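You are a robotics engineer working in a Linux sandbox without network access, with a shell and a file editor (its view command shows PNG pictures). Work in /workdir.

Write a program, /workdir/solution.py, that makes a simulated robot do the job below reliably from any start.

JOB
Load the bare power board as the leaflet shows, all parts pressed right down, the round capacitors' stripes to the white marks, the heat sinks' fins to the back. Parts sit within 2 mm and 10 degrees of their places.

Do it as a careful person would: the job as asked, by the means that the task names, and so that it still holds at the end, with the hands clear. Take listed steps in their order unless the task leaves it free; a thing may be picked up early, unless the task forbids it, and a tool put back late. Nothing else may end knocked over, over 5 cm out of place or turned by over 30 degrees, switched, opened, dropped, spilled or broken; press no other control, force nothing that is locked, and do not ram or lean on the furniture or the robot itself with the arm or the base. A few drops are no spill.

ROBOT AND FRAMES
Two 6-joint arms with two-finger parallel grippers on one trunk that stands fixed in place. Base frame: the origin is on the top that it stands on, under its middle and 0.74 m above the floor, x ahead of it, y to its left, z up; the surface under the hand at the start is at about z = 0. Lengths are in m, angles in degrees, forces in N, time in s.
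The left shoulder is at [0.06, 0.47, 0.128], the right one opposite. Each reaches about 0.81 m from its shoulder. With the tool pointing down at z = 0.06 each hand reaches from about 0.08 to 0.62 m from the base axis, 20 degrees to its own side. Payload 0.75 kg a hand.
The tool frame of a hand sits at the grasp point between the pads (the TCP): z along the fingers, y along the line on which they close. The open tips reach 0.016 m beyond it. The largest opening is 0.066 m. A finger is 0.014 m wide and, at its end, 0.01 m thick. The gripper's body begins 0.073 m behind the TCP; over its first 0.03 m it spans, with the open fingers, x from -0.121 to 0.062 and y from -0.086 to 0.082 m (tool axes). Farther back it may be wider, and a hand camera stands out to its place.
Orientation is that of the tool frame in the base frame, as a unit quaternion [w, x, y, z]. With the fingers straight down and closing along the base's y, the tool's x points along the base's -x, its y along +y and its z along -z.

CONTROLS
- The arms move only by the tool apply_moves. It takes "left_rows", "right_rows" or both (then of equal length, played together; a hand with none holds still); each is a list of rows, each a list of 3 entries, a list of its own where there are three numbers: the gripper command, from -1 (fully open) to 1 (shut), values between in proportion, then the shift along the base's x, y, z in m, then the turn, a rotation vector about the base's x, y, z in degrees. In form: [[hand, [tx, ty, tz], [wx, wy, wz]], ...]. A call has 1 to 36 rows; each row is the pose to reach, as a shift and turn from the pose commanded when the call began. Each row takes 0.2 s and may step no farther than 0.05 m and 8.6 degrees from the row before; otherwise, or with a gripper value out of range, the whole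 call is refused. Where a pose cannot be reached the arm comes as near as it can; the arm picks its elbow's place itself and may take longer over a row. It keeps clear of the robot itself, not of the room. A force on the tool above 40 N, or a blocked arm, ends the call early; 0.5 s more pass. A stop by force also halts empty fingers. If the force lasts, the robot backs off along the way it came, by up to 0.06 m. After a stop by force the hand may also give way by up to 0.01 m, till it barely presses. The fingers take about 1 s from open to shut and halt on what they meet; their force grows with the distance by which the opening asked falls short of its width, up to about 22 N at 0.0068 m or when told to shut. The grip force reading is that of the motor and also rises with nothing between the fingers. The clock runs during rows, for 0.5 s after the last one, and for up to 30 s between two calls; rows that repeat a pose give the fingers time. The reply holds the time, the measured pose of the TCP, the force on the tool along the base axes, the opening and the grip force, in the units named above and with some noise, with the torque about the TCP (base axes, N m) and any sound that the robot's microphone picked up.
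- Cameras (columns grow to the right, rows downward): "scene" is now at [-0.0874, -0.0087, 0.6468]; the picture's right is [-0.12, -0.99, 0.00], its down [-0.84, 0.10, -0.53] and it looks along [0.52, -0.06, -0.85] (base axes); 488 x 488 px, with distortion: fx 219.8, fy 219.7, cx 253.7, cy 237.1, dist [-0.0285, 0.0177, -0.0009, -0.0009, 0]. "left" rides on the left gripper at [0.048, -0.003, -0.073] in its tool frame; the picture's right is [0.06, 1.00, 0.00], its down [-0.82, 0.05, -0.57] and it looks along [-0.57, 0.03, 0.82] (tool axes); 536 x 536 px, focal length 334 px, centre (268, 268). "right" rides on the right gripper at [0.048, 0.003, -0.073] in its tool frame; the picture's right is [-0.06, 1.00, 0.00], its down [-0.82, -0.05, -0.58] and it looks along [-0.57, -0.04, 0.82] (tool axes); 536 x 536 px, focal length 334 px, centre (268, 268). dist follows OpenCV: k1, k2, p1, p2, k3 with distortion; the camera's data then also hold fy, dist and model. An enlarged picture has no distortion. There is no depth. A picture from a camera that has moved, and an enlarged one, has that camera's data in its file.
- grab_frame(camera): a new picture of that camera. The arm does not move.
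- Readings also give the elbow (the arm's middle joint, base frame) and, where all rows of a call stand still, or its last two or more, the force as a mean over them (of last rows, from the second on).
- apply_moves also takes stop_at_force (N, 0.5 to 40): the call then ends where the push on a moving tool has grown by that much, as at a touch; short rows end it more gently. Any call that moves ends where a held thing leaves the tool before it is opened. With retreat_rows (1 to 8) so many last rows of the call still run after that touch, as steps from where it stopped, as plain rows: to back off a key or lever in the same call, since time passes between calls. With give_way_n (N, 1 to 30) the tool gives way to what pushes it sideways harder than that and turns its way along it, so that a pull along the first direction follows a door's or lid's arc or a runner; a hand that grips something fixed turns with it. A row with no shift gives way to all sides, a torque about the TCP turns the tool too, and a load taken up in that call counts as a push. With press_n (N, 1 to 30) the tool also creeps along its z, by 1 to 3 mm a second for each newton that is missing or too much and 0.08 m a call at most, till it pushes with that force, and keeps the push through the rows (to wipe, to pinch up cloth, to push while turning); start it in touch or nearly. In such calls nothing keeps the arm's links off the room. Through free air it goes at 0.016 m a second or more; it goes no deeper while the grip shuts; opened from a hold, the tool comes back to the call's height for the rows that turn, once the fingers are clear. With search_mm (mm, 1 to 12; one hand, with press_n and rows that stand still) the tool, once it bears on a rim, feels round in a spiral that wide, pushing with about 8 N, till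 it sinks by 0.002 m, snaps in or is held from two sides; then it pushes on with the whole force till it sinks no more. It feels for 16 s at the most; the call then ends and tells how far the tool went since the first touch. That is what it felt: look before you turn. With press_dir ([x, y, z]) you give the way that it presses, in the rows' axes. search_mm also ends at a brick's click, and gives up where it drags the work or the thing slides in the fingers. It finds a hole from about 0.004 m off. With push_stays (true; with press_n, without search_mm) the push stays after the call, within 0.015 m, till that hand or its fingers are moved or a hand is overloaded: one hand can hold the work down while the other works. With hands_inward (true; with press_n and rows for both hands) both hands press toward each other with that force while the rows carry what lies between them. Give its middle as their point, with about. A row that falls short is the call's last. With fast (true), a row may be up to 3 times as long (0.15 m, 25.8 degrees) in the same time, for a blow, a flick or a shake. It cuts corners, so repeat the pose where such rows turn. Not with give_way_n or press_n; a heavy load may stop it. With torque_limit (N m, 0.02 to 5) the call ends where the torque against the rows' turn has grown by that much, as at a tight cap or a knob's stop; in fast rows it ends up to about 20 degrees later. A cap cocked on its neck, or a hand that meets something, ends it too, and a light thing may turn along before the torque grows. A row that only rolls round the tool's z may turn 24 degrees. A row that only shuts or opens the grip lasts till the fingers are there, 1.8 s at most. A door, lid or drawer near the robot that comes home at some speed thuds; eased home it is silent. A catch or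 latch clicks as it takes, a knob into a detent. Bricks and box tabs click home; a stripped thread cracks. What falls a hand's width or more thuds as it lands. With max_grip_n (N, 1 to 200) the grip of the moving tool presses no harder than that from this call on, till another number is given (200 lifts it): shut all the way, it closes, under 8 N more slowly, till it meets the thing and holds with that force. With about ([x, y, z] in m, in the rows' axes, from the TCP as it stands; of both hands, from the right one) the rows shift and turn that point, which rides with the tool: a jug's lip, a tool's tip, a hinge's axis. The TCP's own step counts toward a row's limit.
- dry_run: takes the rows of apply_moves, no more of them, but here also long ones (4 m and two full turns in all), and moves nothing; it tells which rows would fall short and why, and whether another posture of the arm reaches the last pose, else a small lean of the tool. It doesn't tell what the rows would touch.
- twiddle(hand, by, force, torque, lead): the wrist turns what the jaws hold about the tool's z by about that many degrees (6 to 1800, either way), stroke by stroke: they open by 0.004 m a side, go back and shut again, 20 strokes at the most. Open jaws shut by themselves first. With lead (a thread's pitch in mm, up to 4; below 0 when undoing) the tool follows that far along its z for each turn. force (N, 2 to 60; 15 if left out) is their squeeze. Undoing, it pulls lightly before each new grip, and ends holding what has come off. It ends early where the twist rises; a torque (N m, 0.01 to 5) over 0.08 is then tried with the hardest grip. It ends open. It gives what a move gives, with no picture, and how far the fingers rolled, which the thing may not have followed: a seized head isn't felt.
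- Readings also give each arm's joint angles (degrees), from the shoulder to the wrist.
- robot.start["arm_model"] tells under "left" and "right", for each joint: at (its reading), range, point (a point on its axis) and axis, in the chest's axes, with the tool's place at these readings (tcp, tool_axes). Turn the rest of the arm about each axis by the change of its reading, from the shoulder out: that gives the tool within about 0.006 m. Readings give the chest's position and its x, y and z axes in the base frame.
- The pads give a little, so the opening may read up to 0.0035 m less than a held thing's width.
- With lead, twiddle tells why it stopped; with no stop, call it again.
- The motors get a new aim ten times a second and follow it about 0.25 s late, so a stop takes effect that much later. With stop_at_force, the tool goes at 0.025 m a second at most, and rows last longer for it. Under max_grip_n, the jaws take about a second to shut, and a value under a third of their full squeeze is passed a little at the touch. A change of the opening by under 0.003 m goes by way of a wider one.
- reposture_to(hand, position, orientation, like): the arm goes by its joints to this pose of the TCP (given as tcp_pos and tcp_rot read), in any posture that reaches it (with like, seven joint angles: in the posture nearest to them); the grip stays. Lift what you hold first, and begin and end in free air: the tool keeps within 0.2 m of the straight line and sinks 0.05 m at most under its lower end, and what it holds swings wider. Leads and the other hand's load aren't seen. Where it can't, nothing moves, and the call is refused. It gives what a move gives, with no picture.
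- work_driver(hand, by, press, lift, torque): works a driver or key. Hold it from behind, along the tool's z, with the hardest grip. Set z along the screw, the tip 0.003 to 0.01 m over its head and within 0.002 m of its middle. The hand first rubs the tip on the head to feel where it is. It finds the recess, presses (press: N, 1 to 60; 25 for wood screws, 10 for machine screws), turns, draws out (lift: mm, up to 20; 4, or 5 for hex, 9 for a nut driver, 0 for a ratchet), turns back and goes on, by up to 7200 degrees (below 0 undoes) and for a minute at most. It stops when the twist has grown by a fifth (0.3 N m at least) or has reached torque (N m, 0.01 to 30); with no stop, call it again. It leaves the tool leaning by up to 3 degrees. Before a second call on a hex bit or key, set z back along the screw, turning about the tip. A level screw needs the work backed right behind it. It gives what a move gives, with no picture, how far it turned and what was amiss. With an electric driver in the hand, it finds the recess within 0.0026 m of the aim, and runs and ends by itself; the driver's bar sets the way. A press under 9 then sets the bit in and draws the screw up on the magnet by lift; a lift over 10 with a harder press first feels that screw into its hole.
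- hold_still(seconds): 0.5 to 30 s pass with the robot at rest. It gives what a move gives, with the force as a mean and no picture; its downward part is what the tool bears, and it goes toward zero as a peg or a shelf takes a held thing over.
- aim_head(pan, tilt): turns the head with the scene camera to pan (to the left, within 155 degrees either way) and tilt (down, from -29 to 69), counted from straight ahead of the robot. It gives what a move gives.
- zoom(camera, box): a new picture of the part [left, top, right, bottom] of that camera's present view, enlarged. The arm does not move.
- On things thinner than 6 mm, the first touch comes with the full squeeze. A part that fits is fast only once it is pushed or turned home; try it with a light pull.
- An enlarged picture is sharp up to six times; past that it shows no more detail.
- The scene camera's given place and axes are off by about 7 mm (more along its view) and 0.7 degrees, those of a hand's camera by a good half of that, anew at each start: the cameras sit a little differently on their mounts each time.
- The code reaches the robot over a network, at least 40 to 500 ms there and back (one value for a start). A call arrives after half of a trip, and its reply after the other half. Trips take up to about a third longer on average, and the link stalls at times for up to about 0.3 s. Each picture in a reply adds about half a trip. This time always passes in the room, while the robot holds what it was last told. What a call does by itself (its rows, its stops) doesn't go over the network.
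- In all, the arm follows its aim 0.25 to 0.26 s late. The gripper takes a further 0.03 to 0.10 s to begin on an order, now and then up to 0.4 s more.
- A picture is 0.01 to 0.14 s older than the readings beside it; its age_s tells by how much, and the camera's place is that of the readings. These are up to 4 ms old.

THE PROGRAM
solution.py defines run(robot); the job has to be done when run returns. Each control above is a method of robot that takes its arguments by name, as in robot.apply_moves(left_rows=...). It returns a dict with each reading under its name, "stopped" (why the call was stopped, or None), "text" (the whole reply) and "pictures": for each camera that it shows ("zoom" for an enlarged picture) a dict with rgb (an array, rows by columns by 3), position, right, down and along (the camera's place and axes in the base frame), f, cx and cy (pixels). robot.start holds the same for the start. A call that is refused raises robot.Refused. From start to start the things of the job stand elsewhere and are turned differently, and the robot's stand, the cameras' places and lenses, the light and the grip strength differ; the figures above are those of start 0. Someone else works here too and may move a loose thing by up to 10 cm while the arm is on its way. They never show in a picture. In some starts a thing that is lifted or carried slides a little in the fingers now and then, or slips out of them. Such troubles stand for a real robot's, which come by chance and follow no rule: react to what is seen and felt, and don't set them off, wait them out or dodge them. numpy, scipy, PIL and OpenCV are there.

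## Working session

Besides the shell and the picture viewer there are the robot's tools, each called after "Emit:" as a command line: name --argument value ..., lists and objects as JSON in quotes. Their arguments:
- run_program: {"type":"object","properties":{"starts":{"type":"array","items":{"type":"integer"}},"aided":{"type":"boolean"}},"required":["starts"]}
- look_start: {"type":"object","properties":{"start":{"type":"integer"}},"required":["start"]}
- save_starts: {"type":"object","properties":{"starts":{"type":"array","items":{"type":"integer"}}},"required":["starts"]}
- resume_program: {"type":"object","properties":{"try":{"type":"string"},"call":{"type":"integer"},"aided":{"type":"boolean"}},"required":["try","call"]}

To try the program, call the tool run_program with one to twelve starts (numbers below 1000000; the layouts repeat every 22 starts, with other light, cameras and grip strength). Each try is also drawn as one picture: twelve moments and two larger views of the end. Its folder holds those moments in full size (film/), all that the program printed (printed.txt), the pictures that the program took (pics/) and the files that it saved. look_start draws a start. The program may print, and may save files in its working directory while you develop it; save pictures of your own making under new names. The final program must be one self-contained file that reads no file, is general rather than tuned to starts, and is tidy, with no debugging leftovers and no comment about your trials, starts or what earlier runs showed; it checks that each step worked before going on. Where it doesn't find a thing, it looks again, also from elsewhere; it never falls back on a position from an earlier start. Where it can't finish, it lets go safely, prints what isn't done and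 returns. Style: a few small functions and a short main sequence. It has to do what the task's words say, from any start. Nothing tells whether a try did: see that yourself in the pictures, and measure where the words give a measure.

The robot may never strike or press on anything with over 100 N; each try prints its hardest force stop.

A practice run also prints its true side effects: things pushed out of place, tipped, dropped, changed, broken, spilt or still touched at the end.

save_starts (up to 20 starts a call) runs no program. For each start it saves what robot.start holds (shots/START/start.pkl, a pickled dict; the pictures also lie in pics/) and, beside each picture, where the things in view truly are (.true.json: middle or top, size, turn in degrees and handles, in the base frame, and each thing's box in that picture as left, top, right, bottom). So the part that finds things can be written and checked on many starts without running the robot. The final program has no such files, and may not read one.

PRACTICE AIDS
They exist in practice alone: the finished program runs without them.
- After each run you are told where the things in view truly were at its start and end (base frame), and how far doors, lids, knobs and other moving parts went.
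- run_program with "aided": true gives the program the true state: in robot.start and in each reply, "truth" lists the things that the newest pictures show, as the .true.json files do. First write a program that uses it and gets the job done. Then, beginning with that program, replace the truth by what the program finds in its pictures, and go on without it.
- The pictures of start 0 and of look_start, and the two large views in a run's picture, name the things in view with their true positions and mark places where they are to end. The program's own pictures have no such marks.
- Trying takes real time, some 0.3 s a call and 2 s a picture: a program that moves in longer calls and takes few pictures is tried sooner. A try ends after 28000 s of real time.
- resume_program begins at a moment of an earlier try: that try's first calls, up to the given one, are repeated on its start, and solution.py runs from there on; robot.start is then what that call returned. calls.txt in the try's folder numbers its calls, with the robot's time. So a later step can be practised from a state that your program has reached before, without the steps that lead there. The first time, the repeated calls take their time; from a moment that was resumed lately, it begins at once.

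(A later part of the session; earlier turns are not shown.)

```bash
cd /workdir; cat src/00_head.py src/10_shapes.py src/35_rig.py src/90_main.py
```

```text
"""Loads the bare power board as its leaflet shows.

The hand cameras are first calibrated on the board's print. Every part is then found by fitting
its shape to pictures, picked up, passed between the hands until it is held the right way up,
guided into its holes by sight, pressed home and checked. Lengths are in mm, angles in radians,
poses are 4x4 matrices. A part's frame has its origin in the middle of its seat, z up.
"""
from collections import namedtuple
from contextlib import suppress
from functools import cached_property, lru_cache
from itertools import permutations, product

import cv2
import numpy as np
from scipy.optimize import least_squares
from scipy.spatial import ConvexHull, HalfspaceIntersection
from scipy.spatial.distance import cdist
from scipy.spatial.transform import Rotation

cv2.setNumThreads(1)
X, Y, Z = np.eye(3)
DEG = np.pi / 180
norm = np.linalg.norm


class Trouble(Exception):
    """A step did not work."""


class DeadEnd(Trouble):
    """There is no way on from here."""


class Lost(Trouble):
    """A part is not where it was thought to be."""

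    def __init__(self, part, how):
        super().__init__(f"the {part.name} {how}")
        self.part = part


# ---------------------------------------------------------------- geometry

def pose(rotation=np.eye(3), place=(0, 0, 0)):
    rotation, place = np.asarray(rotation, float), np.asarray(place, float)
    T = np.zeros(np.broadcast_shapes(rotation.shape[:-2], place.shape[:-1]) + (4, 4))
    T[..., :3, :3], T[..., :3, 3], T[..., 3, 3] = rotation, place, 1
    return T


def shift(vector):
    return pose(place=vector)


def spin(axis, angle):
    """Rotation matrices about a coordinate axis (0, 1, 2)."""
    angle = np.asarray(angle, float)
    R = np.zeros(angle.shape + (3, 3))
    i, j = (axis + 1) % 3, (axis + 2) % 3
    R[..., axis, axis] = 1
    R[..., i, i] = R[..., j, j] = np.cos(angle)
    R[..., j, i] = np.sin(angle)
    R[..., i, j] = -np.sin(angle)
    return R


def turn(rotvec, about=(0, 0, 0)):
    R = cv2.Rodrigues(np.array(rotvec, float))[0]
    return pose(R, about - R @ about)


def nudge(x):
    return shift(x[3:]) @ turn(x[:3])


def rotvec(T):
    return Rotation.from_matrix(T[..., :3, :3]).as_rotvec()


def inv(T):
    R = np.swapaxes(T[..., :3, :3], -1, -2)
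    return pose(R, -(R @ T[..., :3, 3:])[..., 0])


def apply(T, points):
    points = np.asarray(points, float)
    if points.ndim == 1:
        return T[..., :3, :3] @ points + T[..., :3, 3]
    return points @ np.swapaxes(T[..., :3, :3], -1, -2) + T[..., None, :3, 3]


def unit(v):
    return v / (norm(v, axis=-1, keepdims=True) + 1e-12)


def cross(a, b):
    return a[..., [1, 2, 0]] * b[..., [2, 0, 1]] - a[..., [2, 0, 1]] * b[..., [1, 2, 0]]


def facing(z):
    """A rotation whose z axis is the given direction."""
    x = unit(cross(X if abs(z[0]) < 0.8 else Y, z))
    return np.stack([x, cross(z, x), z], 1)


def directions(n):
    """Evenly spread unit vectors."""
    z = 1 - (2 * np.arange(n) + 1) / n
    angle = np.arange(n) * np.pi * (3 - 5 ** 0.5)
    return np.c_[np.sqrt(1 - z * z) * np.cos(angle), np.sqrt(1 - z * z) * np.sin(angle), z]


class Solid:
    """The convex hull of some points."""

    def __init__(self, corners, planes=None):
        if planes is None:
            hull = ConvexHull(corners)
            corners, planes = hull.points[hull.vertices], np.unique(hull.equations.round(5), axis=0)
        self.corners, self.planes = corners, planes

    def at(self, T):
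        return Solid(apply(T, self.corners), self.planes @ inv(T))

    def widened(self, margin):
        """The solid grown sideways."""
        return Solid(self.corners, self.planes - np.outer(norm(self.planes[:, :2], axis=1), (0, 0, 0, margin)))

    def distance(self, points):
        """A lower bound of each point's distance, negative inside."""
        return (self.planes[:, :3] @ points.T + self.planes[:, 3:]).max(0)


def box(x, y, z):
    return Solid(np.array(list(product(x, y, z)), float))


def clearance(points, solids, enough=20.0):
    """The distance of each point from the nearest solid, as far as it is less than enough."""
    flat = np.ascontiguousarray(points.reshape(-1, 3).T, np.float32)
    result = np.full(flat.shape[1], enough, np.float32)
    least, most = flat.min(1, initial=1e9), flat.max(1, initial=-1e9)
    for solid in solids:
        low, high = solid.corners.min(0) - enough, solid.corners.max(0) + enough
        if (low < most).all() and (high > least).all():
            near = np.flatnonzero(((flat > np.float32(low)[:, None]) & (flat < np.float32(high)[:, None])).all(0))
            result[near] = np.minimum(result[near], solid.distance(flat[:, near].T))
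    return result.reshape(points.shape[:-1])


def blocked(points, eye, solids, slack=0.0):
    """Which points are hidden from the eye by the solids."""
    planes = np.concatenate([s.planes for s in solids]).astype(np.float32)
    first = np.cumsum([0] + [len(s.planes) for s in solids[:-1]])
    here = planes[:, :3] @ points.T.astype(np.float32) + (planes[:, 3:] + slack)
    rate = (planes[:, :3] @ eye + planes[:, 3] + slack).astype(np.float32)[:, None] - here
    t = -here / np.where(rate == 0, 1e-9, rate)
    enter = np.maximum.reduceat(np.where(rate < 0, t, 0), first).clip(0)
    leave = np.minimum.reduceat(np.where(rate >= 0, t, 1), first).clip(None, 1)
    return (enter < leave).any(0)
# ---------------------------------------------------------------- the parts' shapes

Piece = namedtuple("Piece", "corners colour mark", defaults=[False])
PIN = 5.0


def block(x, y, z, colour, bevel=0.0, mark=False):
    """A box with bevelled edges; each extent is a (low, high) pair or a width about zero."""
    low, high = np.array([e if np.ndim(e) else (-e / 2, e / 2) for e in (x, y, z)], float).T
    signs = np.array(list(product((-1, 1), repeat=3)))
    corners = [(low + high) / 2 + signs * ((high - low) / 2 - bevel * (1 - axis)) for axis in (X, Y, Z)]
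    return Piece(np.concatenate(corners), colour, mark)


def lathe(profile, colour, axis=2, at=(0, 0, 0), arc=np.pi, sides=32, mark=False):
    """A round body from (radius, height) pairs; with an arc, only the sector about +x."""
    angles = np.linspace(-arc, arc, max(3, round(sides * arc / np.pi)) + 1)
    points = np.array([(r * np.cos(a), r * np.sin(a), h) for r, h in profile for a in angles])
    return Piece(np.roll(points, axis + 1, axis=1) + at, colour, mark)


def cut(piece, axis, level):
    """The piece flattened where it comes closer to zero than the level."""
    corners = piece.corners.copy()
    corners[:, axis] = np.sign(level) * np.maximum(np.sign(level) * corners[:, axis], abs(level))
    return piece._replace(corners=corners)


def pins(x, y=0.0, radius=0.6):
    profile = [(0.15, -PIN), (radius, 1.5 - PIN), (radius, 0)]
    spots = product((-x, x), {-y, y})
    return [lathe(profile, "pin", at=(a, b, 0), sides=8) for a, b in spots]


def header(length, colour):
    return [block(length, 10, (0, 3.5), colour, 0.6),
            block(length, 10, (3.5, 13), colour, 0.3),
            block(length - 2.8, 7.2, (12, 13.05), "hollow", mark=True)]


def can(radius, height, colour, stripe):
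    r, h = radius, height
    return [lathe([(r - 0.6, 0), (r, 0.6), (r, 2), (r - 0.5, 2.6)], colour),
            lathe([(r - 0.5, 2.6), (r, 3.6), (r, h - 1), (r - 1, h)], colour),
            lathe([(r * 0.6, 4), (r + 0.1, 4), (r + 0.1, h - 1), (r - 0.95, h + 0.1), (r * 0.6, h + 0.1)],
                  "stripe", arc=stripe * DEG, mark=True),
            lathe([(r * 0.62, h - 1), (r * 0.62, h + 0.15)], "metal", mark=True)]


def transformer(base, core, tape, coil, colour):
    winding = block(*coil, colour, 2.0)
    (length, thickness, height), foot = core, base[2][1]
    return [block(*base, "black", 0.7), block(length - 0.2, thickness, (foot, height - 0.1), "black", 1.0),
            block(length, tape, (foot + 1, height), colour, 0.3, mark=True),
            cut(winding, 1, thickness / 2), cut(winding, 1, -thickness / 2)]


def line_choke():
    profile = [(1.2, 5), (4.1, 7.8), (4.1, 19), (2.6, 21.5)]
    coils = [cut(lathe(profile, "copper", at=(x, side * 4.4, 0), sides=16), 1, side * 3.7)
             for x in (-5.1, 5.1) for side in (-1, 1)]
    return [block(26, 18, (0, 4), "black", 0.7), block(26, 7.4, (4, 25), "black", 1.0), *coils]


def ring_choke():
    middle = (0, 0, 15)
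    return [block(22.4, 14.2, (0, 3), "black", 0.7),
            lathe([(9.8, -5.7), (11.1, -3.8), (12, -1.3), (12, 1.3), (11.1, 3.8), (9.8, 5.7)], "copper", 1, middle),
            lathe([(7.6, -5.8), (7.6, 5.8)], "hollow", 1, middle, sides=16)]


def heat_sink():
    fins = [block((x - 0.65, x + 0.65), (1.5, 10.5), (0, 30), "metal") for x in np.linspace(-22.35, 22.35, 8)]
    return [block(46, 3, (0, 30), "metal"), *fins, block(10, (-6, -1.5), (0.3, 16), "black", 0.5),
            lathe([(2.3, -6.6), (2.3, -6)], "metal", 1, (0, 0, 12), sides=16, mark=True)]


def fuse():
    caps = [lathe([(3.15, side * 9.5), (3.15, side * 15)], "metal", 0, sides=16) for side in (-1, 1)]
    return [lathe([(3, -9.5), (3, 9.5)], "ceramic", 0, sides=16), *caps]


def cover():
    return [block(39, 15, (0, 13), "green", 0.6), block(34.4, 10, (-0.05, 1), "hollow", mark=True)]


def wrap(points):
    """A solid of at most 26 faces around the points."""
    normals = unit(np.array([n for n in product((-1, 0, 1), repeat=3) if any(n)], float))
    planes = np.c_[normals, -(points @ normals.T).max(0)]
    return Solid(HalfspaceIntersection(planes, points.mean(0)).intersections, planes)


class Shape:
    """Convex pieces, with samples of their edges and faces for fitting to pictures."""

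    def __init__(self, pieces):
        self.pieces = pieces
        self.solids = [Solid(p.corners) for p in pieces]
        self.corners = np.concatenate([p.corners for p in pieces])
        body = np.concatenate([p.corners for p in pieces if p.colour != "pin" and not p.mark])
        self.middle = (body.min(0) + body.max(0)) / 2
        self.half = np.ptp(body, axis=0) / 2
        self.radius = norm(self.corners - self.middle, axis=1).max()
        self.colours = sorted({p.colour for p in pieces})
        self.hull = wrap(self.corners)

    def edges_of(self, k):
        """Rows of point, tangent, both faces' normals, weight as an outline, weight as a crease."""
        piece, rows = self.pieces[k], []
        hull = ConvexHull(piece.corners)
        for face, others in enumerate(hull.neighbors):
            for corner, other in enumerate(others):
                n1, n2 = hull.equations[[face, other], :3]
                if other > face and n1 @ n2 < 0.9995:
                    a, b = piece.corners[np.delete(hull.simplices[face], corner)]
                    count = int(norm(b - a) / 0.9) + 1
                    step = norm(b - a) / count * (1.5 if piece.colour == "pin" else 1)
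                    crease = 0 if n1 @ n2 > 0.8 or piece.colour == "pin" else 0.2 if n1 @ n2 > 0.5 else 0.45
                    crease = 1 if piece.mark and n1 @ n2 < 0.3 else crease
                    rows += [[*(a + (b - a) * (i + 0.5) / count), *unit(b - a), *n1, *n2, step, step * crease]
                             for i in range(count)]
        rows = np.array(rows)
        for j, other in enumerate(self.pieces):
            if j != k:
                depth = -self.solids[j].distance(rows[:, :3])
                rows[depth > 0.04, 12:] = 0
                rows[depth > -0.2, 12:] *= 0.3 if other.colour == piece.colour else 1
        return rows[rows[:, 12] > 0]

    def faces_of(self, k):
        """Rows of point, normal times area, colour number."""
        piece, rng = self.pieces[k], np.random.default_rng(0)
        hull = ConvexHull(piece.corners)
        corners = piece.corners[hull.simplices]
        area = norm(cross(corners[:, 1] - corners[:, 0], corners[:, 2] - corners[:, 0]), axis=1) / 2
        count = int(area.sum() / 4) + 1
        face = np.searchsorted(np.cumsum(area), (np.arange(count) + 0.5) / count * area.sum())
        points = np.einsum("ni,nij->nj", rng.dirichlet([1, 1, 1], count), corners[face])
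        rows = np.c_[points, hull.equations[face, :3] * area.sum() / count,
                     np.full(count, self.colours.index(piece.colour))]
        buried = [solid.distance(points) < 0.01 for j, solid in enumerate(self.solids) if j != k]
        return rows[~np.any(buried, axis=0)]

    @cached_property
    def edges(self):
        return np.concatenate([self.edges_of(k) for k in range(len(self.pieces))])

    @cached_property
    def faces(self):
        return np.concatenate([self.faces_of(k) for k in range(len(self.pieces))])

    def edges_from(self, eye):
        """Points, tangents and weights of the edges that show from an eye in the shape's frame."""
        rows = self.edges
        sight = eye - rows[:, :3]
        front1, front2 = (rows[:, 6:9] * sight).sum(1) > 0, (rows[:, 9:12] * sight).sum(1) > 0
        weight = np.where(front1 != front2, rows[:, 12], rows[:, 13] * front1)
        rows, weight = rows[weight > 0], weight[weight > 0]
        shown = ~blocked(rows[:, :3], eye, self.solids, 0.12)
        rows, weight = rows[shown], weight[shown]
        weight = weight * norm(cross(rows[:, 3:6], unit(eye - rows[:, :3])), axis=1)
        flat = (unit(rows[:, :3] - eye) @ facing(unit(self.middle - eye)))[:, :2] * norm(self.middle - eye)
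        cells = np.unique(np.floor(flat / 1.3) @ (1, 1000), return_inverse=True)[1]
        return rows[:, :3], rows[:, 3:6], weight / np.maximum(1, np.bincount(cells, weight)[cells] / 1.7)

    @staticmethod
    def signal(view, lines, normals):
        return view.contrast(lines, normals[:, None])

    def faces_from(self, eye):
        """Points, apparent areas and colour numbers of the faces that show from an eye."""
        area = (self.faces[:, 3:6] * unit(eye - self.faces[:, :3])).sum(1)
        rows, area = self.faces[area > 0], area[area > 0]
        shown = ~blocked(rows[:, :3], eye, self.solids, 0.03)
        return rows[shown, :3], area[shown], rows[shown, 6].astype(int)


SHAPES = {name: Shape(pieces) for name, pieces in {
    "fuse": fuse(),
    "fuse cover": cover(),
    "output header": header(28, "white") + pins(10),
    "mains header": header(16, "orange") + pins(4),
    "bridge rectifier": [block(22, 6, (0, 19), "black", 0.9)] + pins(7.55),
    "relay": [block(20, 16, (0, 17), "teal", 0.9)] + pins(6.25),
    "mains capacitor": [block(26, 11, (0, 19), "yellow", 1.0)] + pins(11.25),
    "ring choke": ring_choke() + pins(6.25),
    "line choke": line_choke() + pins(7.5),
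    "output capacitor": can(8, 25, "blue", 33) + pins(3.75, radius=0.5),
    "standby transformer": transformer((21.6, 20, (0, 3.2)), (24, 8.8, 20), 5.2, (16, 17.6, (4, 16.6)), "red")
    + pins(7.5, 7),
    "main transformer": transformer((36, 34, (0, 3.5)), (40, 15, 30), 9.2, (27, 30, (4, 25.5)), "yellow")
    + pins(12.5, 13),
    "heat sink": heat_sink() + pins(19, radius=0.9),
    "reservoir capacitor": can(12.5, 35, "brown", 27) + pins(5),
< truncated lines 356-438 >
... in self.arms:
            if arm.load and arm.width < 0.5:
                part, arm.load = arm.carried, None
                raise Lost(part, "has slipped out of the fingers")
        return reply["stopped"]

    def play(self, poses):
        """Plays commanded poses, with more rows put in where a step is too long."""
        tracks = np.stack([[arm.aim, *Ts] for arm, Ts in poses.items()], 1)
        rows = []
        for a, b in zip(tracks, tracks[1:]):
            spins, shifts = rotvec(b @ inv(a)), (b - a)[:, :3, 3]
            count = int(max(norm(spins, axis=1).max() / (8.5 * DEG), norm(shifts, axis=1).max() / 49)) + 1
            rows += [pose(Rotation.from_rotvec(spins * t).as_matrix() @ a[:, :3, :3], a[:, :3, 3] + shifts * t)
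                     for t in np.arange(1, count + 1) / count]
        for chunk in np.array_split(np.array(rows), (len(rows) + 35) // 36):
            stopped = self.send(dict(zip(poses, np.swapaxes(chunk, 0, 1))))
            if stopped:
                raise Trouble(f"a move was stopped ({stopped})")

    def follow(self, routes):
        """Leads arms through their joint waypoints together."""
        for arm in routes:
            if not arm.aim_known:
                self.relax(arm)
        ways = {arm: spaced(arm, waypoints) for arm, waypoints in routes.items()}
        shares, poses = eased(int(max(length[-1] for _, length in ways.values()) + 2.5)), {}
        for arm, (fine, length) in ways.items():
            path = np.stack([np.interp(shares * length[-1], length, column) for column in fine.T], 1)
            poses[arm] = arm.nominal(arm.aims_along(path))
        self.play(poses)
        for arm, waypoints in routes.items():
            miss = arm.miss(arm.tool(waypoints[-1]))
            if norm(miss) > 7:
                note("missed", arm.name, miss, arm.q / DEG, waypoints[-1] / DEG)
                self.relax(arm)
            if norm(miss) > 25:
                raise Trouble(f"the {arm.name} arm did not arrive")

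    def step(self, arm, T):
        """A short straight move of the tool; joints that are nearly there are left alone."""
        here = arm.tool()
        spin_by, shift_by = rotvec(T @ inv(here)), (T - here)[:3, 3]
        count = int(max(norm(shift_by) / 12, norm(spin_by) / (4 * DEG))) + 1
        path = arm.solve(np.array([shift(shift_by * t) @ turn(spin_by * t, here[:3, 3]) @ here for t in eased(count)]))
        if leeway(path).min() < min(leeway(arm.q), 0) - 8 * DEG:
            raise DeadEnd(f"a step is out of the {arm.name} arm's reach")
        path = np.where(abs(path - arm.q).max(0) > 0.05 * DEG, path, arm.q)
        self.play({arm: arm.nominal(arm.aims_along(path))})

    def settle(self, arm, T, within, tries):
        """Steps until the finger tips are within a distance (one, or one for each axis) of their place."""
        for _ in range(tries):
            if norm(arm.miss(T) / within) < 1:
                break
            self.step(arm, T)

    def push(self, arm, force):
        """Pushes with the tool from where it stands, with about this force."""
        lead = give(arm.q, force)
        senses = np.tanh((lead - give(arm.q)) / (0.1 * DEG))
        self.play({arm: [arm.nominal(arm.q + lead + senses * (FRICTION + LOAD_FRICTION * abs(lead)))] * 2})

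    def feel_round(self, arm):
        """Lets the tool feel in a spiral for where its load sinks in."""
        self.send({arm: [arm.aim] * 2}, press_n=12, press_dir=[0, 0, -1], search_mm=4)

    def grip(self, arm, opening, push=np.zeros(3)):
        """Sets the opening, with the arm aimed where it is so that it does not creep on."""
        arm.opening = float(np.clip(opening, 0, WIDEST))
        self.play({arm: [arm.nominal(arm.q + give(arm.q, push))]})

    def look(self, arm, at=None, span=70.0):
        """A picture of the arm's camera; about a point, it is enlarged to show a span of mm."""
        if at is None:
            reply = self.robot.grab_frame(camera=arm.name)
        else:
            size, local = arm.pixels, apply(inv(arm.tool() @ arm.mount), at)
            half = np.clip(arm.focal * span / local[2], size / 6, size - 2) / 2
            centre = np.clip(arm.focal * local[:2] / local[2] + size / 2, half, size - half)
            reply = self.robot.zoom(camera=arm.name, box=np.r_[centre - half, centre + half].tolist())
        self.listen(reply)
        picture = reply["pictures"][arm.name if at is None else "zoom"]
        arm.q = arm.nominal_angles(camera_pose(picture) @ inv(arm.given_mount))
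        screens = [s.at(arm.tool()) for s in fingers(round(arm.width), FINGER_AS_SEEN)]
        screens += self.other(arm).solids(seen=True)
        view = View(picture["rgb"], picture["f"], (picture["cx"] - 0.5, picture["cy"] - 0.5), arm.tool() @ arm.mount, screens)
        return view.tinted(arm.gains)


def free_along(arm, waypoints, solids, margin):
    """Whether the way keeps its margin, or as much of it as its two ends have."""
    fine, length = spaced(arm, waypoints)
    at = np.linspace(0, length[-1], int(length[-1] * 2.5) + 3)
    path = np.stack([np.interp(at, length, column) for column in fine.T], 1)
    room = arm.room(path, solids, margin + 1)
    needed = np.minimum(margin, np.minimum(room[0] + 4 * at, room[-1] + 4 * at[::-1]) - 1)
    return (room >= needed).all()


def route(arm, goal, solids, margin=18):
    """Joint waypoints to a goal, by way of raised or drawn-in poses if the direct way is not free."""
    def detours(q):
        T = arm.tool(q)
        back, inward = -T[:3, 2], unit((arm.tool(resting(arm)) - T)[:3, 3])
        moves = [60 * Z, 50 * back, 130 * Z, 60 * back + 80 * Z, 200 * Z, 130 * inward]
        options = [arm.solve(shift(move) @ T) for move in moves]
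        options += [q + np.array([0, -a, b, 0, 0, 0]) * DEG for a, b in ((12, 0), (25, 5), (40, 30))]
        return [[]] + [[v] for v in options if leeway(v) > -5 * DEG and abs(v - q).max() < 60 * DEG]

    middle = [[], [np.r_[(arm.q[0] + goal[0]) / 2, -25 * DEG, 90 * DEG, (arm.q[3:] + goal[3:]) / 2]]]
    ways = [a + m + b + [goal] for m in middle for a in detours(arm.q) for b in detours(goal)]
    ways.sort(key=lambda way: norm(np.diff([arm.q, *way], axis=0) * (3, 3, 2, 1, 1, 1), axis=1).sum())
    for way in ways:
        if free_along(arm, way, solids, margin):
            return way
    return None


def effort(arm, q):
    """About how many seconds the way to these joint angles takes."""
    return norm((q - arm.q) * (2.2, 2.2, 1.5, 1.3, 1.3, 1.3), axis=-1)


def strain(q):
    """The cost of a posture near the joints' limits or with the forearm rolled far."""
    room = leeway(q)
    return np.where(room > 0, 2 * np.exp(-abs(room) / (5 * DEG)) + 0.3 * q[..., 3] ** 2 + 0.05 * q[..., 5] ** 2, NEVER)


def viewpoints(arm, target, distances, sights, solids, margin=15):
    """Free joint angles from which the camera sees a target above its fingers, and their lines of sight."""
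    cameras = np.array([pose(facing(sight), target - distance * sight) for distance in distances for sight in sights])
    rolls = pose(spin(2, np.arange(12) * np.pi / 6) @ spin(0, -8 * DEG))
    cameras = (cameras[:, None] @ rolls).reshape(-1, 4, 4)
    q = arm.solve(cameras @ inv(arm.mount))
    good = np.flatnonzero(leeway(q) > 0)
    good = good[arm.room(q[good], solids, margin + 1) > margin]
    return q[good], unit(target - cameras[good, :3, 3])


def downward_sights(steepest, count=200):
    return np.array([-Z] + [s for s in directions(count) if -s[2] > np.cos(steepest * DEG)])


def travel(rig, goals, solids):
    """Brings arms to joint angles by free ways: together if they stay apart, else one after the other."""
    ways = {arm: route(arm, q, solids + rig.other(arm).solids()) for arm, q in goals.items()}
    if None not in ways.values() and (len(ways) == 1 or stay_apart(ways)):
        return rig.follow(ways)
    for arm in sorted(goals, key=lambda arm: ways[arm] is None):
        way = route(arm, goals[arm], solids + rig.other(arm).solids())
        if way is None:
            raise DeadEnd(f"no free way for the {arm.name} arm")
        rig.follow({arm: way})


def stay_apart(ways):
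    paths = []
    for arm, waypoints in ways.items():
        fine, length = spaced(arm, waypoints)
        paths.append(fine[np.searchsorted(length, np.linspace(0, length[-1], 20)).clip(0, len(fine) - 1)])
    first, second = ways
    return all(clearance(first.points(a), second.solids(b)).min() > 15 for a, b in zip(*paths))


def resting(arm):
    side = np.sign(arm.shoulder[1, 3])
    return arm.solve(pose(spin(2, -side * 20 * DEG) @ DOWNWARD, (290, side * 420, 210)))


def park(rig, arm, solids):
    if effort(arm, resting(arm)) > 0.3:
        travel(rig, {arm: resting(arm)}, solids)


def bring(rig, arm, q, solids):
    """Brings an arm to joint angles; the other one withdraws if it is near the way there."""
    other, goals = rig.other(arm), {arm: q}
    if clearance(arm.points(np.linspace(arm.q, q, 6)), other.solids(), 60).min() < 50:
        goals[other] = resting(other)
    travel(rig, goals, solids)


def visit(rig, arm, target, distances, sights, solids):
    """Brings a camera to the handiest of the given viewpoints."""
    options, _ = viewpoints(arm, target, distances, sights, solids)
    if not len(options):
        raise DeadEnd("no viewpoint is in reach")
    arm.opening = WIDEST
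    bring(rig, arm, options[(effort(arm, options) + strain(options)).argmin()], solids)
# ---------------------------------------------------------------- the job

TRIES = 10


def candidates(rig, bench, name):
    """The known parts of a name, the plainest first; then, or if one has gone astray, what a search turns up."""
    def known():
        return sorted((part for part in bench.loose if part.name == name), key=score_of, reverse=True)

    if name not in bench.astray:
        yield from known()
    near = bench.astray.pop(name, bench.board[:3, 3])
    for hues in [hues_of(name), set()] if hues_of(name) else [set()]:
        yield from Search(rig, bench, [name], True, hues).parts(near)
    yield from known()
    bench.mistakes = []


def make_room(rig, bench, part):
    """Lays a part that cannot be used as it lies where both hands reach it, or else moves one of its neighbours."""
    for other in sorted(bench.loose, key=lambda other: norm(other.middle - part.middle)):
        if other is part or norm(other.middle - part.middle) < 70 and examine(rig, bench, other):
            _, arm, hold = plan_pick(rig, bench, other)
            if arm:
                pick(rig, bench, other, arm, hold)
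                return set_down(rig, bench, arm, for_both=other is part)
    bench.snags = []
    raise Trouble(f"there is no room to grasp the {part.name}")


def fetch(rig, bench, ways):
    """Finds a part for the slot and picks it up; gives the arm that holds it."""
    name = ways.slot.name
    for _ in range(3):
        part = next((part for part in candidates(rig, bench, name) if examine(rig, bench, part)), None)
        if part is None:
            raise Trouble(f"no {name} was found")
        _, arm, hold = plan_pick(rig, bench, part, ways)
        if arm:
            note("pick", name, _, arm.name, part.pose[2, :3], hold.poses[0][:3, 1], hold.poses[0][:3, 2], apply(hold.poses[0], PAD))
            pick(rig, bench, part, arm, hold)
            return arm
        note("room", name, part.pose)
        make_room(rig, bench, part)
    raise Trouble(f"no way was found to use the {name}")


def fill(rig, bench, slot, failures):
    """Gets a part into a slot, passing it between the hands until one can seat it."""
    ways = Ways(rig, bench, slot, failures)
    arm = next((arm for arm in rig.arms if arm.load), None) or fetch(rig, bench, ways)
    for _ in range(3):
        plan = plan_handover(rig, bench, arm, ways)
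        if plan is None:
            break
        note("pass", plan[0].costs[0], plan[0].poses[0][:3, 1], plan[0].poses[0][:3, 2], apply(plan[0].poses[0], PAD))
        hand_over(rig, bench, arm, *plan)
        arm = rig.other(arm)
    insert(rig, bench, arm, slot)


def free_hands(rig, bench, keep=None):
    """Gets the hands clear of things and lays down what they hold, except for a part of the given name."""
    for arm in sorted(rig.arms, key=lambda arm: arm.load is not None):
        if not arm.load and arm.opening == 0:
            rig.grip(arm, arm.width + 8)
        if arm.room(arm.q, bench.no_go + rig.other(arm).solids(), 11) < 10:
            with suppress(DeadEnd):
                rig.step(arm, shift(STANDOFF * Z) @ arm.tool() if arm.load else arm.tool() @ shift(-STANDOFF * Z))
    for arm in rig.arms:
        if arm.load and arm.load.name != keep:
            set_down(rig, bench, arm)


def load_slot(rig, bench, slot):
    """Tries until a part is seen to be seated in the slot; tells whether it is."""
    keep = slot.name
    for failures in range(TRIES):
        note("checkpoint", rig, bench)
        try:
            if failures:
                free_hands(rig, bench, keep)
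            if slot not in bench.filled:
                fill(rig, bench, slot, failures)
            confirm(rig, bench, slot)
            return True
        except Trouble as trouble:
            print(f"{trouble}; trying again")
            keep = None if isinstance(trouble, DeadEnd) or failures % 3 == 2 else slot.name
            if isinstance(trouble, Lost):
                bench.astray[trouble.part.name] = trouble.part.middle
    return False


def latch_again(rig, bench):
    """Goes over the latching parts again if one has been heard to come loose; tells whether all are seated."""
    for slot in [slot for slot in bench.filled[::-1] if slot.name in LATCHING and slot.name != "fuse"]:
        if unlatched(rig, bench) > 0 and not load_slot(rig, bench, slot):
            return False
    rig.latched += unlatched(rig, bench)
    return True


def prepare(rig):
    """Calibrates the arms and looks the bench over; gives what was learnt, or None."""
    for _ in range(3):
        try:
            bench = Bench(calibrate(rig))
            measure_furniture(rig, bench)
            list(Search(rig, bench, list(SHAPES), False).parts(bench.board[:3, 3]))
            return bench
        except Trouble as trouble:
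            print(f"{trouble}; trying again")
    return None


def withdraw(rig, bench):
    for _ in range(3):
        with suppress(Trouble):
            free_hands(rig, bench)
            return travel(rig, {arm: resting(arm) for arm in rig.arms}, bench.no_go)


def run(robot):
    rig = Rig(robot)
    bench = prepare(rig)
    if not bench:
        return print("nothing is loaded")
    for slot in SLOTS:
        if not (load_slot(rig, bench, slot) and latch_again(rig, bench)):
            break
    withdraw(rig, bench)
    missing = [slot.name for slot in SLOTS if slot not in bench.filled]
    print("not loaded: " + ", ".join(missing) if missing else "all parts are seated")
```

```bash
cd /workdir; sed -n 195,202p src/10_shapes.py; sed -n 1,80p src/35_rig.py; cat src/25_board.py src/70_seat.py
```

```text
    "reservoir capacitor": can(12.5, 35, "brown", 27) + pins(5),
}.items()}
CANS = ("output capacitor", "reservoir capacitor")


def round_axis(shape):
    """The axis about which a part's body is round, if there is one."""
    return {SHAPES["fuse"]: 0, **{SHAPES[name]: 2 for name in CANS}}.get(shape)
# ---------------------------------------------------------------- moving and looking

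def octagon(middle, radius, height):
    corners = spin(2, (np.arange(8) + 0.5) * np.pi / 4)[:, :, 0] * radius / np.cos(np.pi / 8)
    return Solid(np.r_[corners, corners + height * Z] + (*middle[:2], 0))


FIXTURES = [box((-2000, 2000), (-2000, 2000), (-500, 0)), octagon((0, 0), 60, 70),
            box((-120, 30), (-30, 30), (0, 900)),
            *[octagon(foot, *size) for foot in SHOULDERS.values() for size in ((102, 20), (60, 165))]]
KEEP_OUT = [Solid(lathe([(118, 0), (118, 80), (85, 100)], "", at=(*foot[:2], 0), sides=16).corners)
            for foot in SHOULDERS.values()]
DOWNWARD, NEVER = spin(1, np.pi), 1e6


def spaced(arm, waypoints):
    """Joint angles along waypoints in equal steps of about one row each."""
    corners = np.array([arm.q, *waypoints])
    fine = np.concatenate([np.linspace(a, b, 25) for a, b in zip(corners, corners[1:])])
    T = arm.nominal(fine)
    steps = np.maximum(norm(np.diff(T[:, :3, 3], axis=0), axis=1) / 40, norm(rotvec(T[1:] @ inv(T[:-1])), axis=1) / (7 * DEG))
    return fine, np.r_[0, np.cumsum(np.maximum(steps, abs(np.diff(fine, axis=0)).max(1) / (12 * DEG)))]


def eased(count):
    """Shares of a way at each row, starting and ending gently."""
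    speeds = np.minimum(1, np.minimum(np.arange(1, count + 1), np.arange(count, 0, -1)) / 2.5)
    return np.cumsum(speeds) / speeds.sum()


class Rig:
    """The robot's two arms, their cameras and a count of the parts that it has heard latch."""

    def __init__(self, robot):
        self.robot, self.latched = robot, 0
        self.arms = [Arm(name, robot.start) for name in SHOULDERS]

    def other(self, arm):
        return self.arms[arm is self.arms[0]]

    def listen(self, reply):
        heard = " ".join(line for line in reply.get("text", "").splitlines() if line.startswith("heard"))
        self.latched += heard.count("snap") - heard.count("pop")
        note("heard", heard, self.latched)

    def read(self, reply):
        self.listen(reply)
        for arm in self.arms:
            arm.read(reply)

    def relax(self, arm):
        """Commands the pose that the arm has: that ends any push and makes the commanded pose known."""
        T = arm.nominal(arm.q + give(arm.q))
        with suppress(self.robot.Refused):
            self.read(self.robot.reposture_to(
                hand=arm.name, position=(T[:3, 3] / 1000).tolist(), like=list(arm.readings),
                orientation=np.roll(Rotation.from_matrix(T[:3, :3]).as_quat(), 1).tolist()))
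            arm.aim, arm.aim_known = T, True

    def send(self, poses, **options):
        """One call that plays commanded poses; tells why it was stopped, if it was."""
        rows = {f"{arm.name}_rows": [[1 - 2 * arm.opening / WIDEST, ((T[:3, 3] - arm.aim[:3, 3]) / 1000).tolist(),
                                      (rotvec(T @ inv(arm.aim)) / DEG).tolist()] for T in Ts]
                for arm, Ts in poses.items()}
        try:
            reply = self.robot.apply_moves(**rows, **options)
        except self.robot.Refused as refusal:
            raise Trouble(f"a move was refused ({refusal})") from None
        self.read(reply)
        note("reply", reply)
        for arm, Ts in poses.items():
            arm.aim = Ts[-1]
        for arm in self.arms if reply["stopped"] else poses if options or "out of reach" in reply["text"] else []:
            arm.guess_aim()
            self.relax(arm)
        for arm in self.arms:
            if arm.load and arm.width < 0.5:
                part, arm.load = arm.carried, None
                raise Lost(part, "has slipped out of the fingers")
        return reply["stopped"]
# ---------------------------------------------------------------- the board

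BOARD_TOP = 37.0
Slot = namedtuple("Slot", "name x y z", defaults=[0.0])
SLOTS = [Slot("fuse", -57, -69, 6.1), Slot("fuse cover", -57, -69),
         Slot("output header", 98, -69), Slot("mains header", -106, -69),
         Slot("bridge rectifier", -100, 64), Slot("relay", 2, -30),
         Slot("mains capacitor", -48, -30), Slot("mains capacitor", -2, -69),
         Slot("ring choke", 52, -30), Slot("line choke", -98, -30),
         Slot("output capacitor", 60, 17), Slot("output capacitor", 100, 17), Slot("output capacitor", 100, -30),
         Slot("standby transformer", 45, -69), Slot("main transformer", 6, 17),
         Slot("heat sink", -37, 64), Slot("heat sink", 38, 64),
         Slot("reservoir capacitor", -100, 17), Slot("reservoir capacitor", -52, 17)]
LATCHING = ("fuse", "fuse cover", "heat sink", "reservoir capacitor")
RAILS = [box(x, (-95, 95), (-38, 5)) for x in ((-140, -122), (118, 136))]
HOLDER = [box((-146, 143), (-99, 99), (-38, -26)), box((-124, 120), (-90, 90), (-38, 0)), *RAILS]
CLIPS = [box(x, (-73.5, -64.5), (0, 8.4)) for x in ((-73.5, -66.5), (-47.5, -40.5))]


class Print:
    """The white outlines on the board, in the board's frame: x to its right, y to its back."""
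    middle = np.zeros(3)

    def __init__(self):
        rows = []
        for slot in SLOTS[2:]:
            shape = SHAPES[slot.name]
            centre, (a, b) = np.r_[shape.middle[:2] + slot[1:3], 0], shape.half[:2] + 0.7
            if slot.name in CANS:
                angles = np.arange(85 * DEG, 275 * DEG, 2 / a)
                rows += [np.r_[centre + a * R[:, 0], R[:, 1]] for R in spin(2, angles)]
            else:
                for along, across, length, offset in ((X, Y, a, b), (Y, X, b, a)):
                    rows += [np.r_[centre + t * along + side * offset * across, along]
                             for side in (-1, 1) for t in np.linspace(2 - length, length - 2, int(length))]
        self.points, self.tangents = np.hsplit(np.array(rows), 2)

    def edges_from(self, eye):
        return self.points, self.tangents, np.full(len(self.points), 2.0)

    @staticmethod
    def signal(view, lines, normals):
        """How much paler each pixel is than both its sides."""
        side = normals[:, None] * max(2.0, view.focal / (view.eye[2] - BOARD_TOP) * 0.9)
        flanks = np.maximum(sample(view.paleness, lines + side), sample(view.paleness, lines - side))
        return np.maximum(sample(view.paleness, lines) - flanks, 0)


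PRINT = Print()


def fit_print(T, view, reaches, stiffness):
    T = refine(PRINT, T, [view], reaches, stiffness)
    _, weights, merit = edge_merit(PRINT, T, view, 0.8)
    return Fit(weights @ (merit - 0.3), weights @ merit / (weights.sum() + 1), T)


def search_print(view, centre, span, headings):
    """The board's pose, sought within a span about a centre and at the given headings."""
    frame = shift((*centre[:2], BOARD_TOP))
    flat = cv2.morphologyEx(view.flattened(view.paleness, frame, 0.5, 2 * span + 300), cv2.MORPH_TOPHAT, np.ones((7, 7)))
    hsv = view.flattened(view.hsv, frame, 2, span // 2 + 75)
    lines = cv2.resize(support(flat / 3), hsv.shape[:2], interpolation=cv2.INTER_AREA)
    lines *= cv2.blur(likeness(hsv, "board"), (7, 7)) + 0.1
    lines = cv2.GaussianBlur(lines, (0, 0), 1) - cv2.GaussianBlur(lines, (0, 0), 4)
    peaks = []
    for heading, scale in product(headings, (0.93, 1, 1.07)):
        template = np.zeros((150, 150), np.float32)
        column, row, _ = (PRINT.points @ spin(2, heading).T * scale / 2 + 75).round().astype(int).clip(0, 149).T
        np.add.at(template, (row, column), 1)
        _, score, _, place = cv2.minMaxLoc(cv2.matchTemplate(lines, template, cv2.TM_CCORR))
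        middle = np.r_[centre[:2] + 2 * np.array(place) - span, BOARD_TOP]
        peaks.append((score, pose(spin(2, heading), view.eye + (middle - view.eye) / scale)))
    fits = [fit_print(T, view, (8, 8, 6, 5, 4, 3, 2, 1.5, 1, 1), trust(36, 20))
            for _, T in sorted(peaks, key=lambda peak: -peak[0])[:4]]
    return max(fits, key=score_of)
# ---------------------------------------------------------------- seating a part

ENTRY = {"fuse": 6.0, "fuse cover": 9.0}


def check_board(rig, bench, arm, slot):
    """Refits the board's pose about a slot as this arm's camera sees it now."""
    view = rig.look(arm)
    view.screens += [part.solid for part in bench.seated + ([arm.carried] if arm.load else [])]
    known = board_pose(*bench.board[:2, 3], heading_of(bench.board))
    fit = fit_print(known, view, (2.5, 2, 1.5, 1, 1), trust((0.1, 0.1, 0.3), (1, 1, 0.4)))
    if fit.share < 0.6:
        fit = max(fit, search_print(view, known[:2, 3], 110, heading_of(known) + np.arange(-15, 16, 3) * DEG), key=score_of)
    note("print", fit.score, fit.share, inv(bench.board) @ fit.pose)
    if fit.score > 20 and fit.share > 0.5:
        bench.board = pose(spin(2, heading_of(fit.pose)), apply(fit.pose, slot[1:])) @ shift(-np.array(slot[1:]))


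def off_seat(bench, slot, T):
    """For a part at this pose, how far its foot is beside its seat and how far above it at the most."""
    shape = SHAPES[slot.name]
    foot = np.array([X, -X, Y / 2, -Y / 2]) * shape.half * (0.8, slot.name != "fuse", 0)
    offsets = min((apply(inv(bench.seat(slot)) @ T @ twin, foot) - foot for twin in twins(shape)), key=norm)
    if slot.name != "fuse" and T[2, 2] < 0.9:
        return NEVER, NEVER
    return norm(offsets[:, :2], axis=1).max(), offsets[:, 2].max()


def engaged(bench, slot, T):
    """Whether a part at this pose has entered its slot."""
    aside, above = off_seat(bench, slot, T)
    return aside < 4 and above < ENTRY.get(slot.name, PIN) - 2


def seating_pose(bench, arm, slot):
    """The handiest pose of the tool at which its load is seated."""
    costs = seating_costs(bench, arm, present_hold(arm), slot)[:, 0]
    if costs.min() >= NEVER:
        raise Trouble(f"the {slot.name} lies badly in the fingers")
    return bench.seat(slot) @ twins(arm.load.shape)[costs.argmin()] @ inv(arm.load.pose)


def line_up(rig, bench, arm, slot):
    """Brings the load over its slot and looks at both; gives the tool's pose at which it is seated."""
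    goal = seating_pose(bench, arm, slot)
    for _ in range(2):
        bring(rig, arm, arm.solve(shift(48 * Z) @ goal), bench.no_go)
        check_board(rig, bench, arm, slot)
        inspect(rig, arm, all_ways=True)
        planned, goal = goal, seating_pose(bench, arm, slot)
        if norm(rotvec(goal @ inv(planned))) < 20 * DEG and norm((goal - planned)[:3, 3]) < 15:
            return goal
    raise Trouble(f"the {slot.name} could not be lined up")


def firm_pushes(bench, slot, T):
    """Forces for a part that has entered; the fuse is also worked lengthwise, off the stops at its ends."""
    inward = bench.board[:3, 0] * np.sign((bench.seat(slot) - T)[:3, 3] @ bench.board[:3, 0])
    return [side * inward - 13 * Z for side in ((0, 4, -4, 8, -8) if slot.name == "fuse" else (0, 0))]


def go_in(rig, bench, arm, slot, goal):
    """Lowers the load, pushes it in and feels round if it stands on something; tells whether it has entered."""
    def height():
        return off_seat(bench, slot, arm.carried.pose)[1]

    def short(level):
        return rig.latched <= latched if slot.name in LATCHING else height() > level

    def work(forces):
        for force in forces:
            if short(1) and (force[2] > -10 or height() < entry - 1.6):
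                rig.push(arm, force)
                note("pushed", arm, slot, bench)

    entry, latched = ENTRY.get(slot.name, PIN), rig.latched
    rig.step(arm, shift((entry + 5) * Z) @ goal)
    rig.settle(arm, shift((entry + 1.5) * Z) @ goal, (0.7, 0.7, 1.5), 5)
    note("above", arm, slot, bench)
    rig.step(arm, shift((entry - 3) * Z) @ goal)
    note("down", arm, slot, bench)
    work([-4 * Z, -9 * Z, *firm_pushes(bench, slot, arm.carried.pose)])
    if short(2.2):
        rig.feel_round(arm)
        note("felt", arm, slot, bench)
        work(firm_pushes(bench, slot, arm.carried.pose))
    if rig.latched > latched:
        return True
    with suppress(DeadEnd):
        inspect(rig, arm)
    note("seen", arm, slot, bench)
    return engaged(bench, slot, arm.carried.pose)


def insert(rig, bench, arm, slot):
    for _ in range(3):
        if go_in(rig, bench, arm, slot, line_up(rig, bench, arm, slot)):
            bench.filled.append(slot)
            return let_go(rig, arm, 2.5, -4 * Z)
        rig.step(arm, shift(40 * Z) @ arm.tool())
    raise DeadEnd(f"the {slot.name} does not go in")


def pressing_holds():
    """Poses of the shut hand, upright or leaning, with its tips across a part and their lowest point at the origin."""
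    leans, tip = np.arange(-24, 25, 12) * DEG, finger_corners([(0, -7, 7, -10, 10)], 1, 0)
    turns = [spin(2, a) @ spin(0, b) @ spin(1, c) @ DOWNWARD for a, b, c in product((-np.pi / 2, np.pi / 2), leans, leans)]
    poses = [pose(R) @ shift(-tip[tip @ R[2] < (tip @ R[2]).min() + 0.1].mean(0)) for R in turns]
    return Holds(np.array(poses), *np.zeros((3, len(poses))))


def press_home(rig, bench, slot, force):
    """Presses on the top of a part with shut fingers; gives how far it stands proud as they feel it."""
    def top():
        return bench.seat(slot) @ shift((SHAPES[slot.name].middle + SHAPES[slot.name].half) * Z)

    holds, over = pressing_holds(), shift(3 * Z) @ top()
    costs = np.array([placing_costs(arm, holds, over, bench.solids(), 0, 40) + effort(arm, arm.solve(over @ holds.poses)) / 2
                      for arm in rig.arms])
    which, k = divmod(costs.argmin(), len(holds))
    arm = rig.arms[which]
    arm.opening = 0
    bring(rig, arm, arm.solve(shift(40 * Z) @ top() @ holds.poses[k]), bench.no_go)
    check_board(rig, bench, arm, slot)
    goal = top() @ holds.poses[k]
    rig.settle(arm, shift(5 * Z) @ goal, (1.2, 1.2, 3), 3)
    rig.step(arm, goal)
    for share in (0.6, 1, 1):
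        if arm.miss(goal)[2] > -2:
            rig.push(arm, -share * force * Z)
            note("top press", arm.name, arm.miss(goal), arm.force, goal[2, :2] * 57)
    proud = arm.miss(goal)[2]
    rig.step(arm, shift(STANDOFF * Z) @ arm.tool())
    rig.grip(arm, WIDEST)
    return proud


def plainly_in(rig, bench, slot):
    """Whether one look from the nearest hand shows the part in its slot and the right way round."""
    part = Part(slot.name, bench.seat(slot))
    arm = min(rig.arms, key=lambda arm: norm(arm.tool()[:3, 3] - part.middle))
    view = rig.look(arm, part.middle, 2 * part.shape.radius + 30)
    view.screens += [other.solid for other in bench.seated if norm(other.middle - part.middle) > 5]
    starts = [shift(height * Z) @ part.pose for height in (0, 1.5, 3, 4.5)]
    fit = best_fit(part.shape, starts, [view], stiffness=trust((2, 2, 2), (0.3, 0.3, 1.5)))
    note("seated", part, fit, [view])
    return convincing(fit) and engaged(bench, slot, fit.pose) and abs(stripe_angle(part.shape, fit.pose, view)) < 40 * DEG


def measured_in(rig, bench, slot, most):
    """Whether two looks show the part in its slot, at most so proud; if not, it counts as loose again."""
    part = Part(slot.name, bench.seat(slot))
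    bench.filled.remove(slot)
    bench.loose.append(part)
    found = examine(rig, bench, part)
    aside, above = off_seat(bench, slot, part.pose)
    note("off seat", aside, above)
    if not found or aside > 3.5 or above > most:
        return False
    bench.loose.remove(part)
    bench.filled.append(slot)
    return True


def check_in_place(rig, bench, slot):
    if not plainly_in(rig, bench, slot) and not measured_in(rig, bench, slot, ENTRY.get(slot.name, PIN) - 1.5):
        raise Trouble(f"the {slot.name} has not stayed in its place")


def unlatched(rig, bench):
    """How many of the parts on the board have yet to be heard to latch."""
    return sum(slot.name in LATCHING for slot in bench.filled) - rig.latched


def confirm(rig, bench, slot):
    """Presses a part right down in its slot and makes sure of it by sound or touch, or else by sight."""
    check_in_place(rig, bench, slot)
    for force in (16, 24):
        proud = press_home(rig, bench, slot, force)
        check_in_place(rig, bench, slot)
        if unlatched(rig, bench) <= 0 if slot.name in LATCHING else -2 < proud < 1:
            return
    if not measured_in(rig, bench, slot, 1.5):
        raise Trouble(f"the {slot.name} does not go right down")
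```

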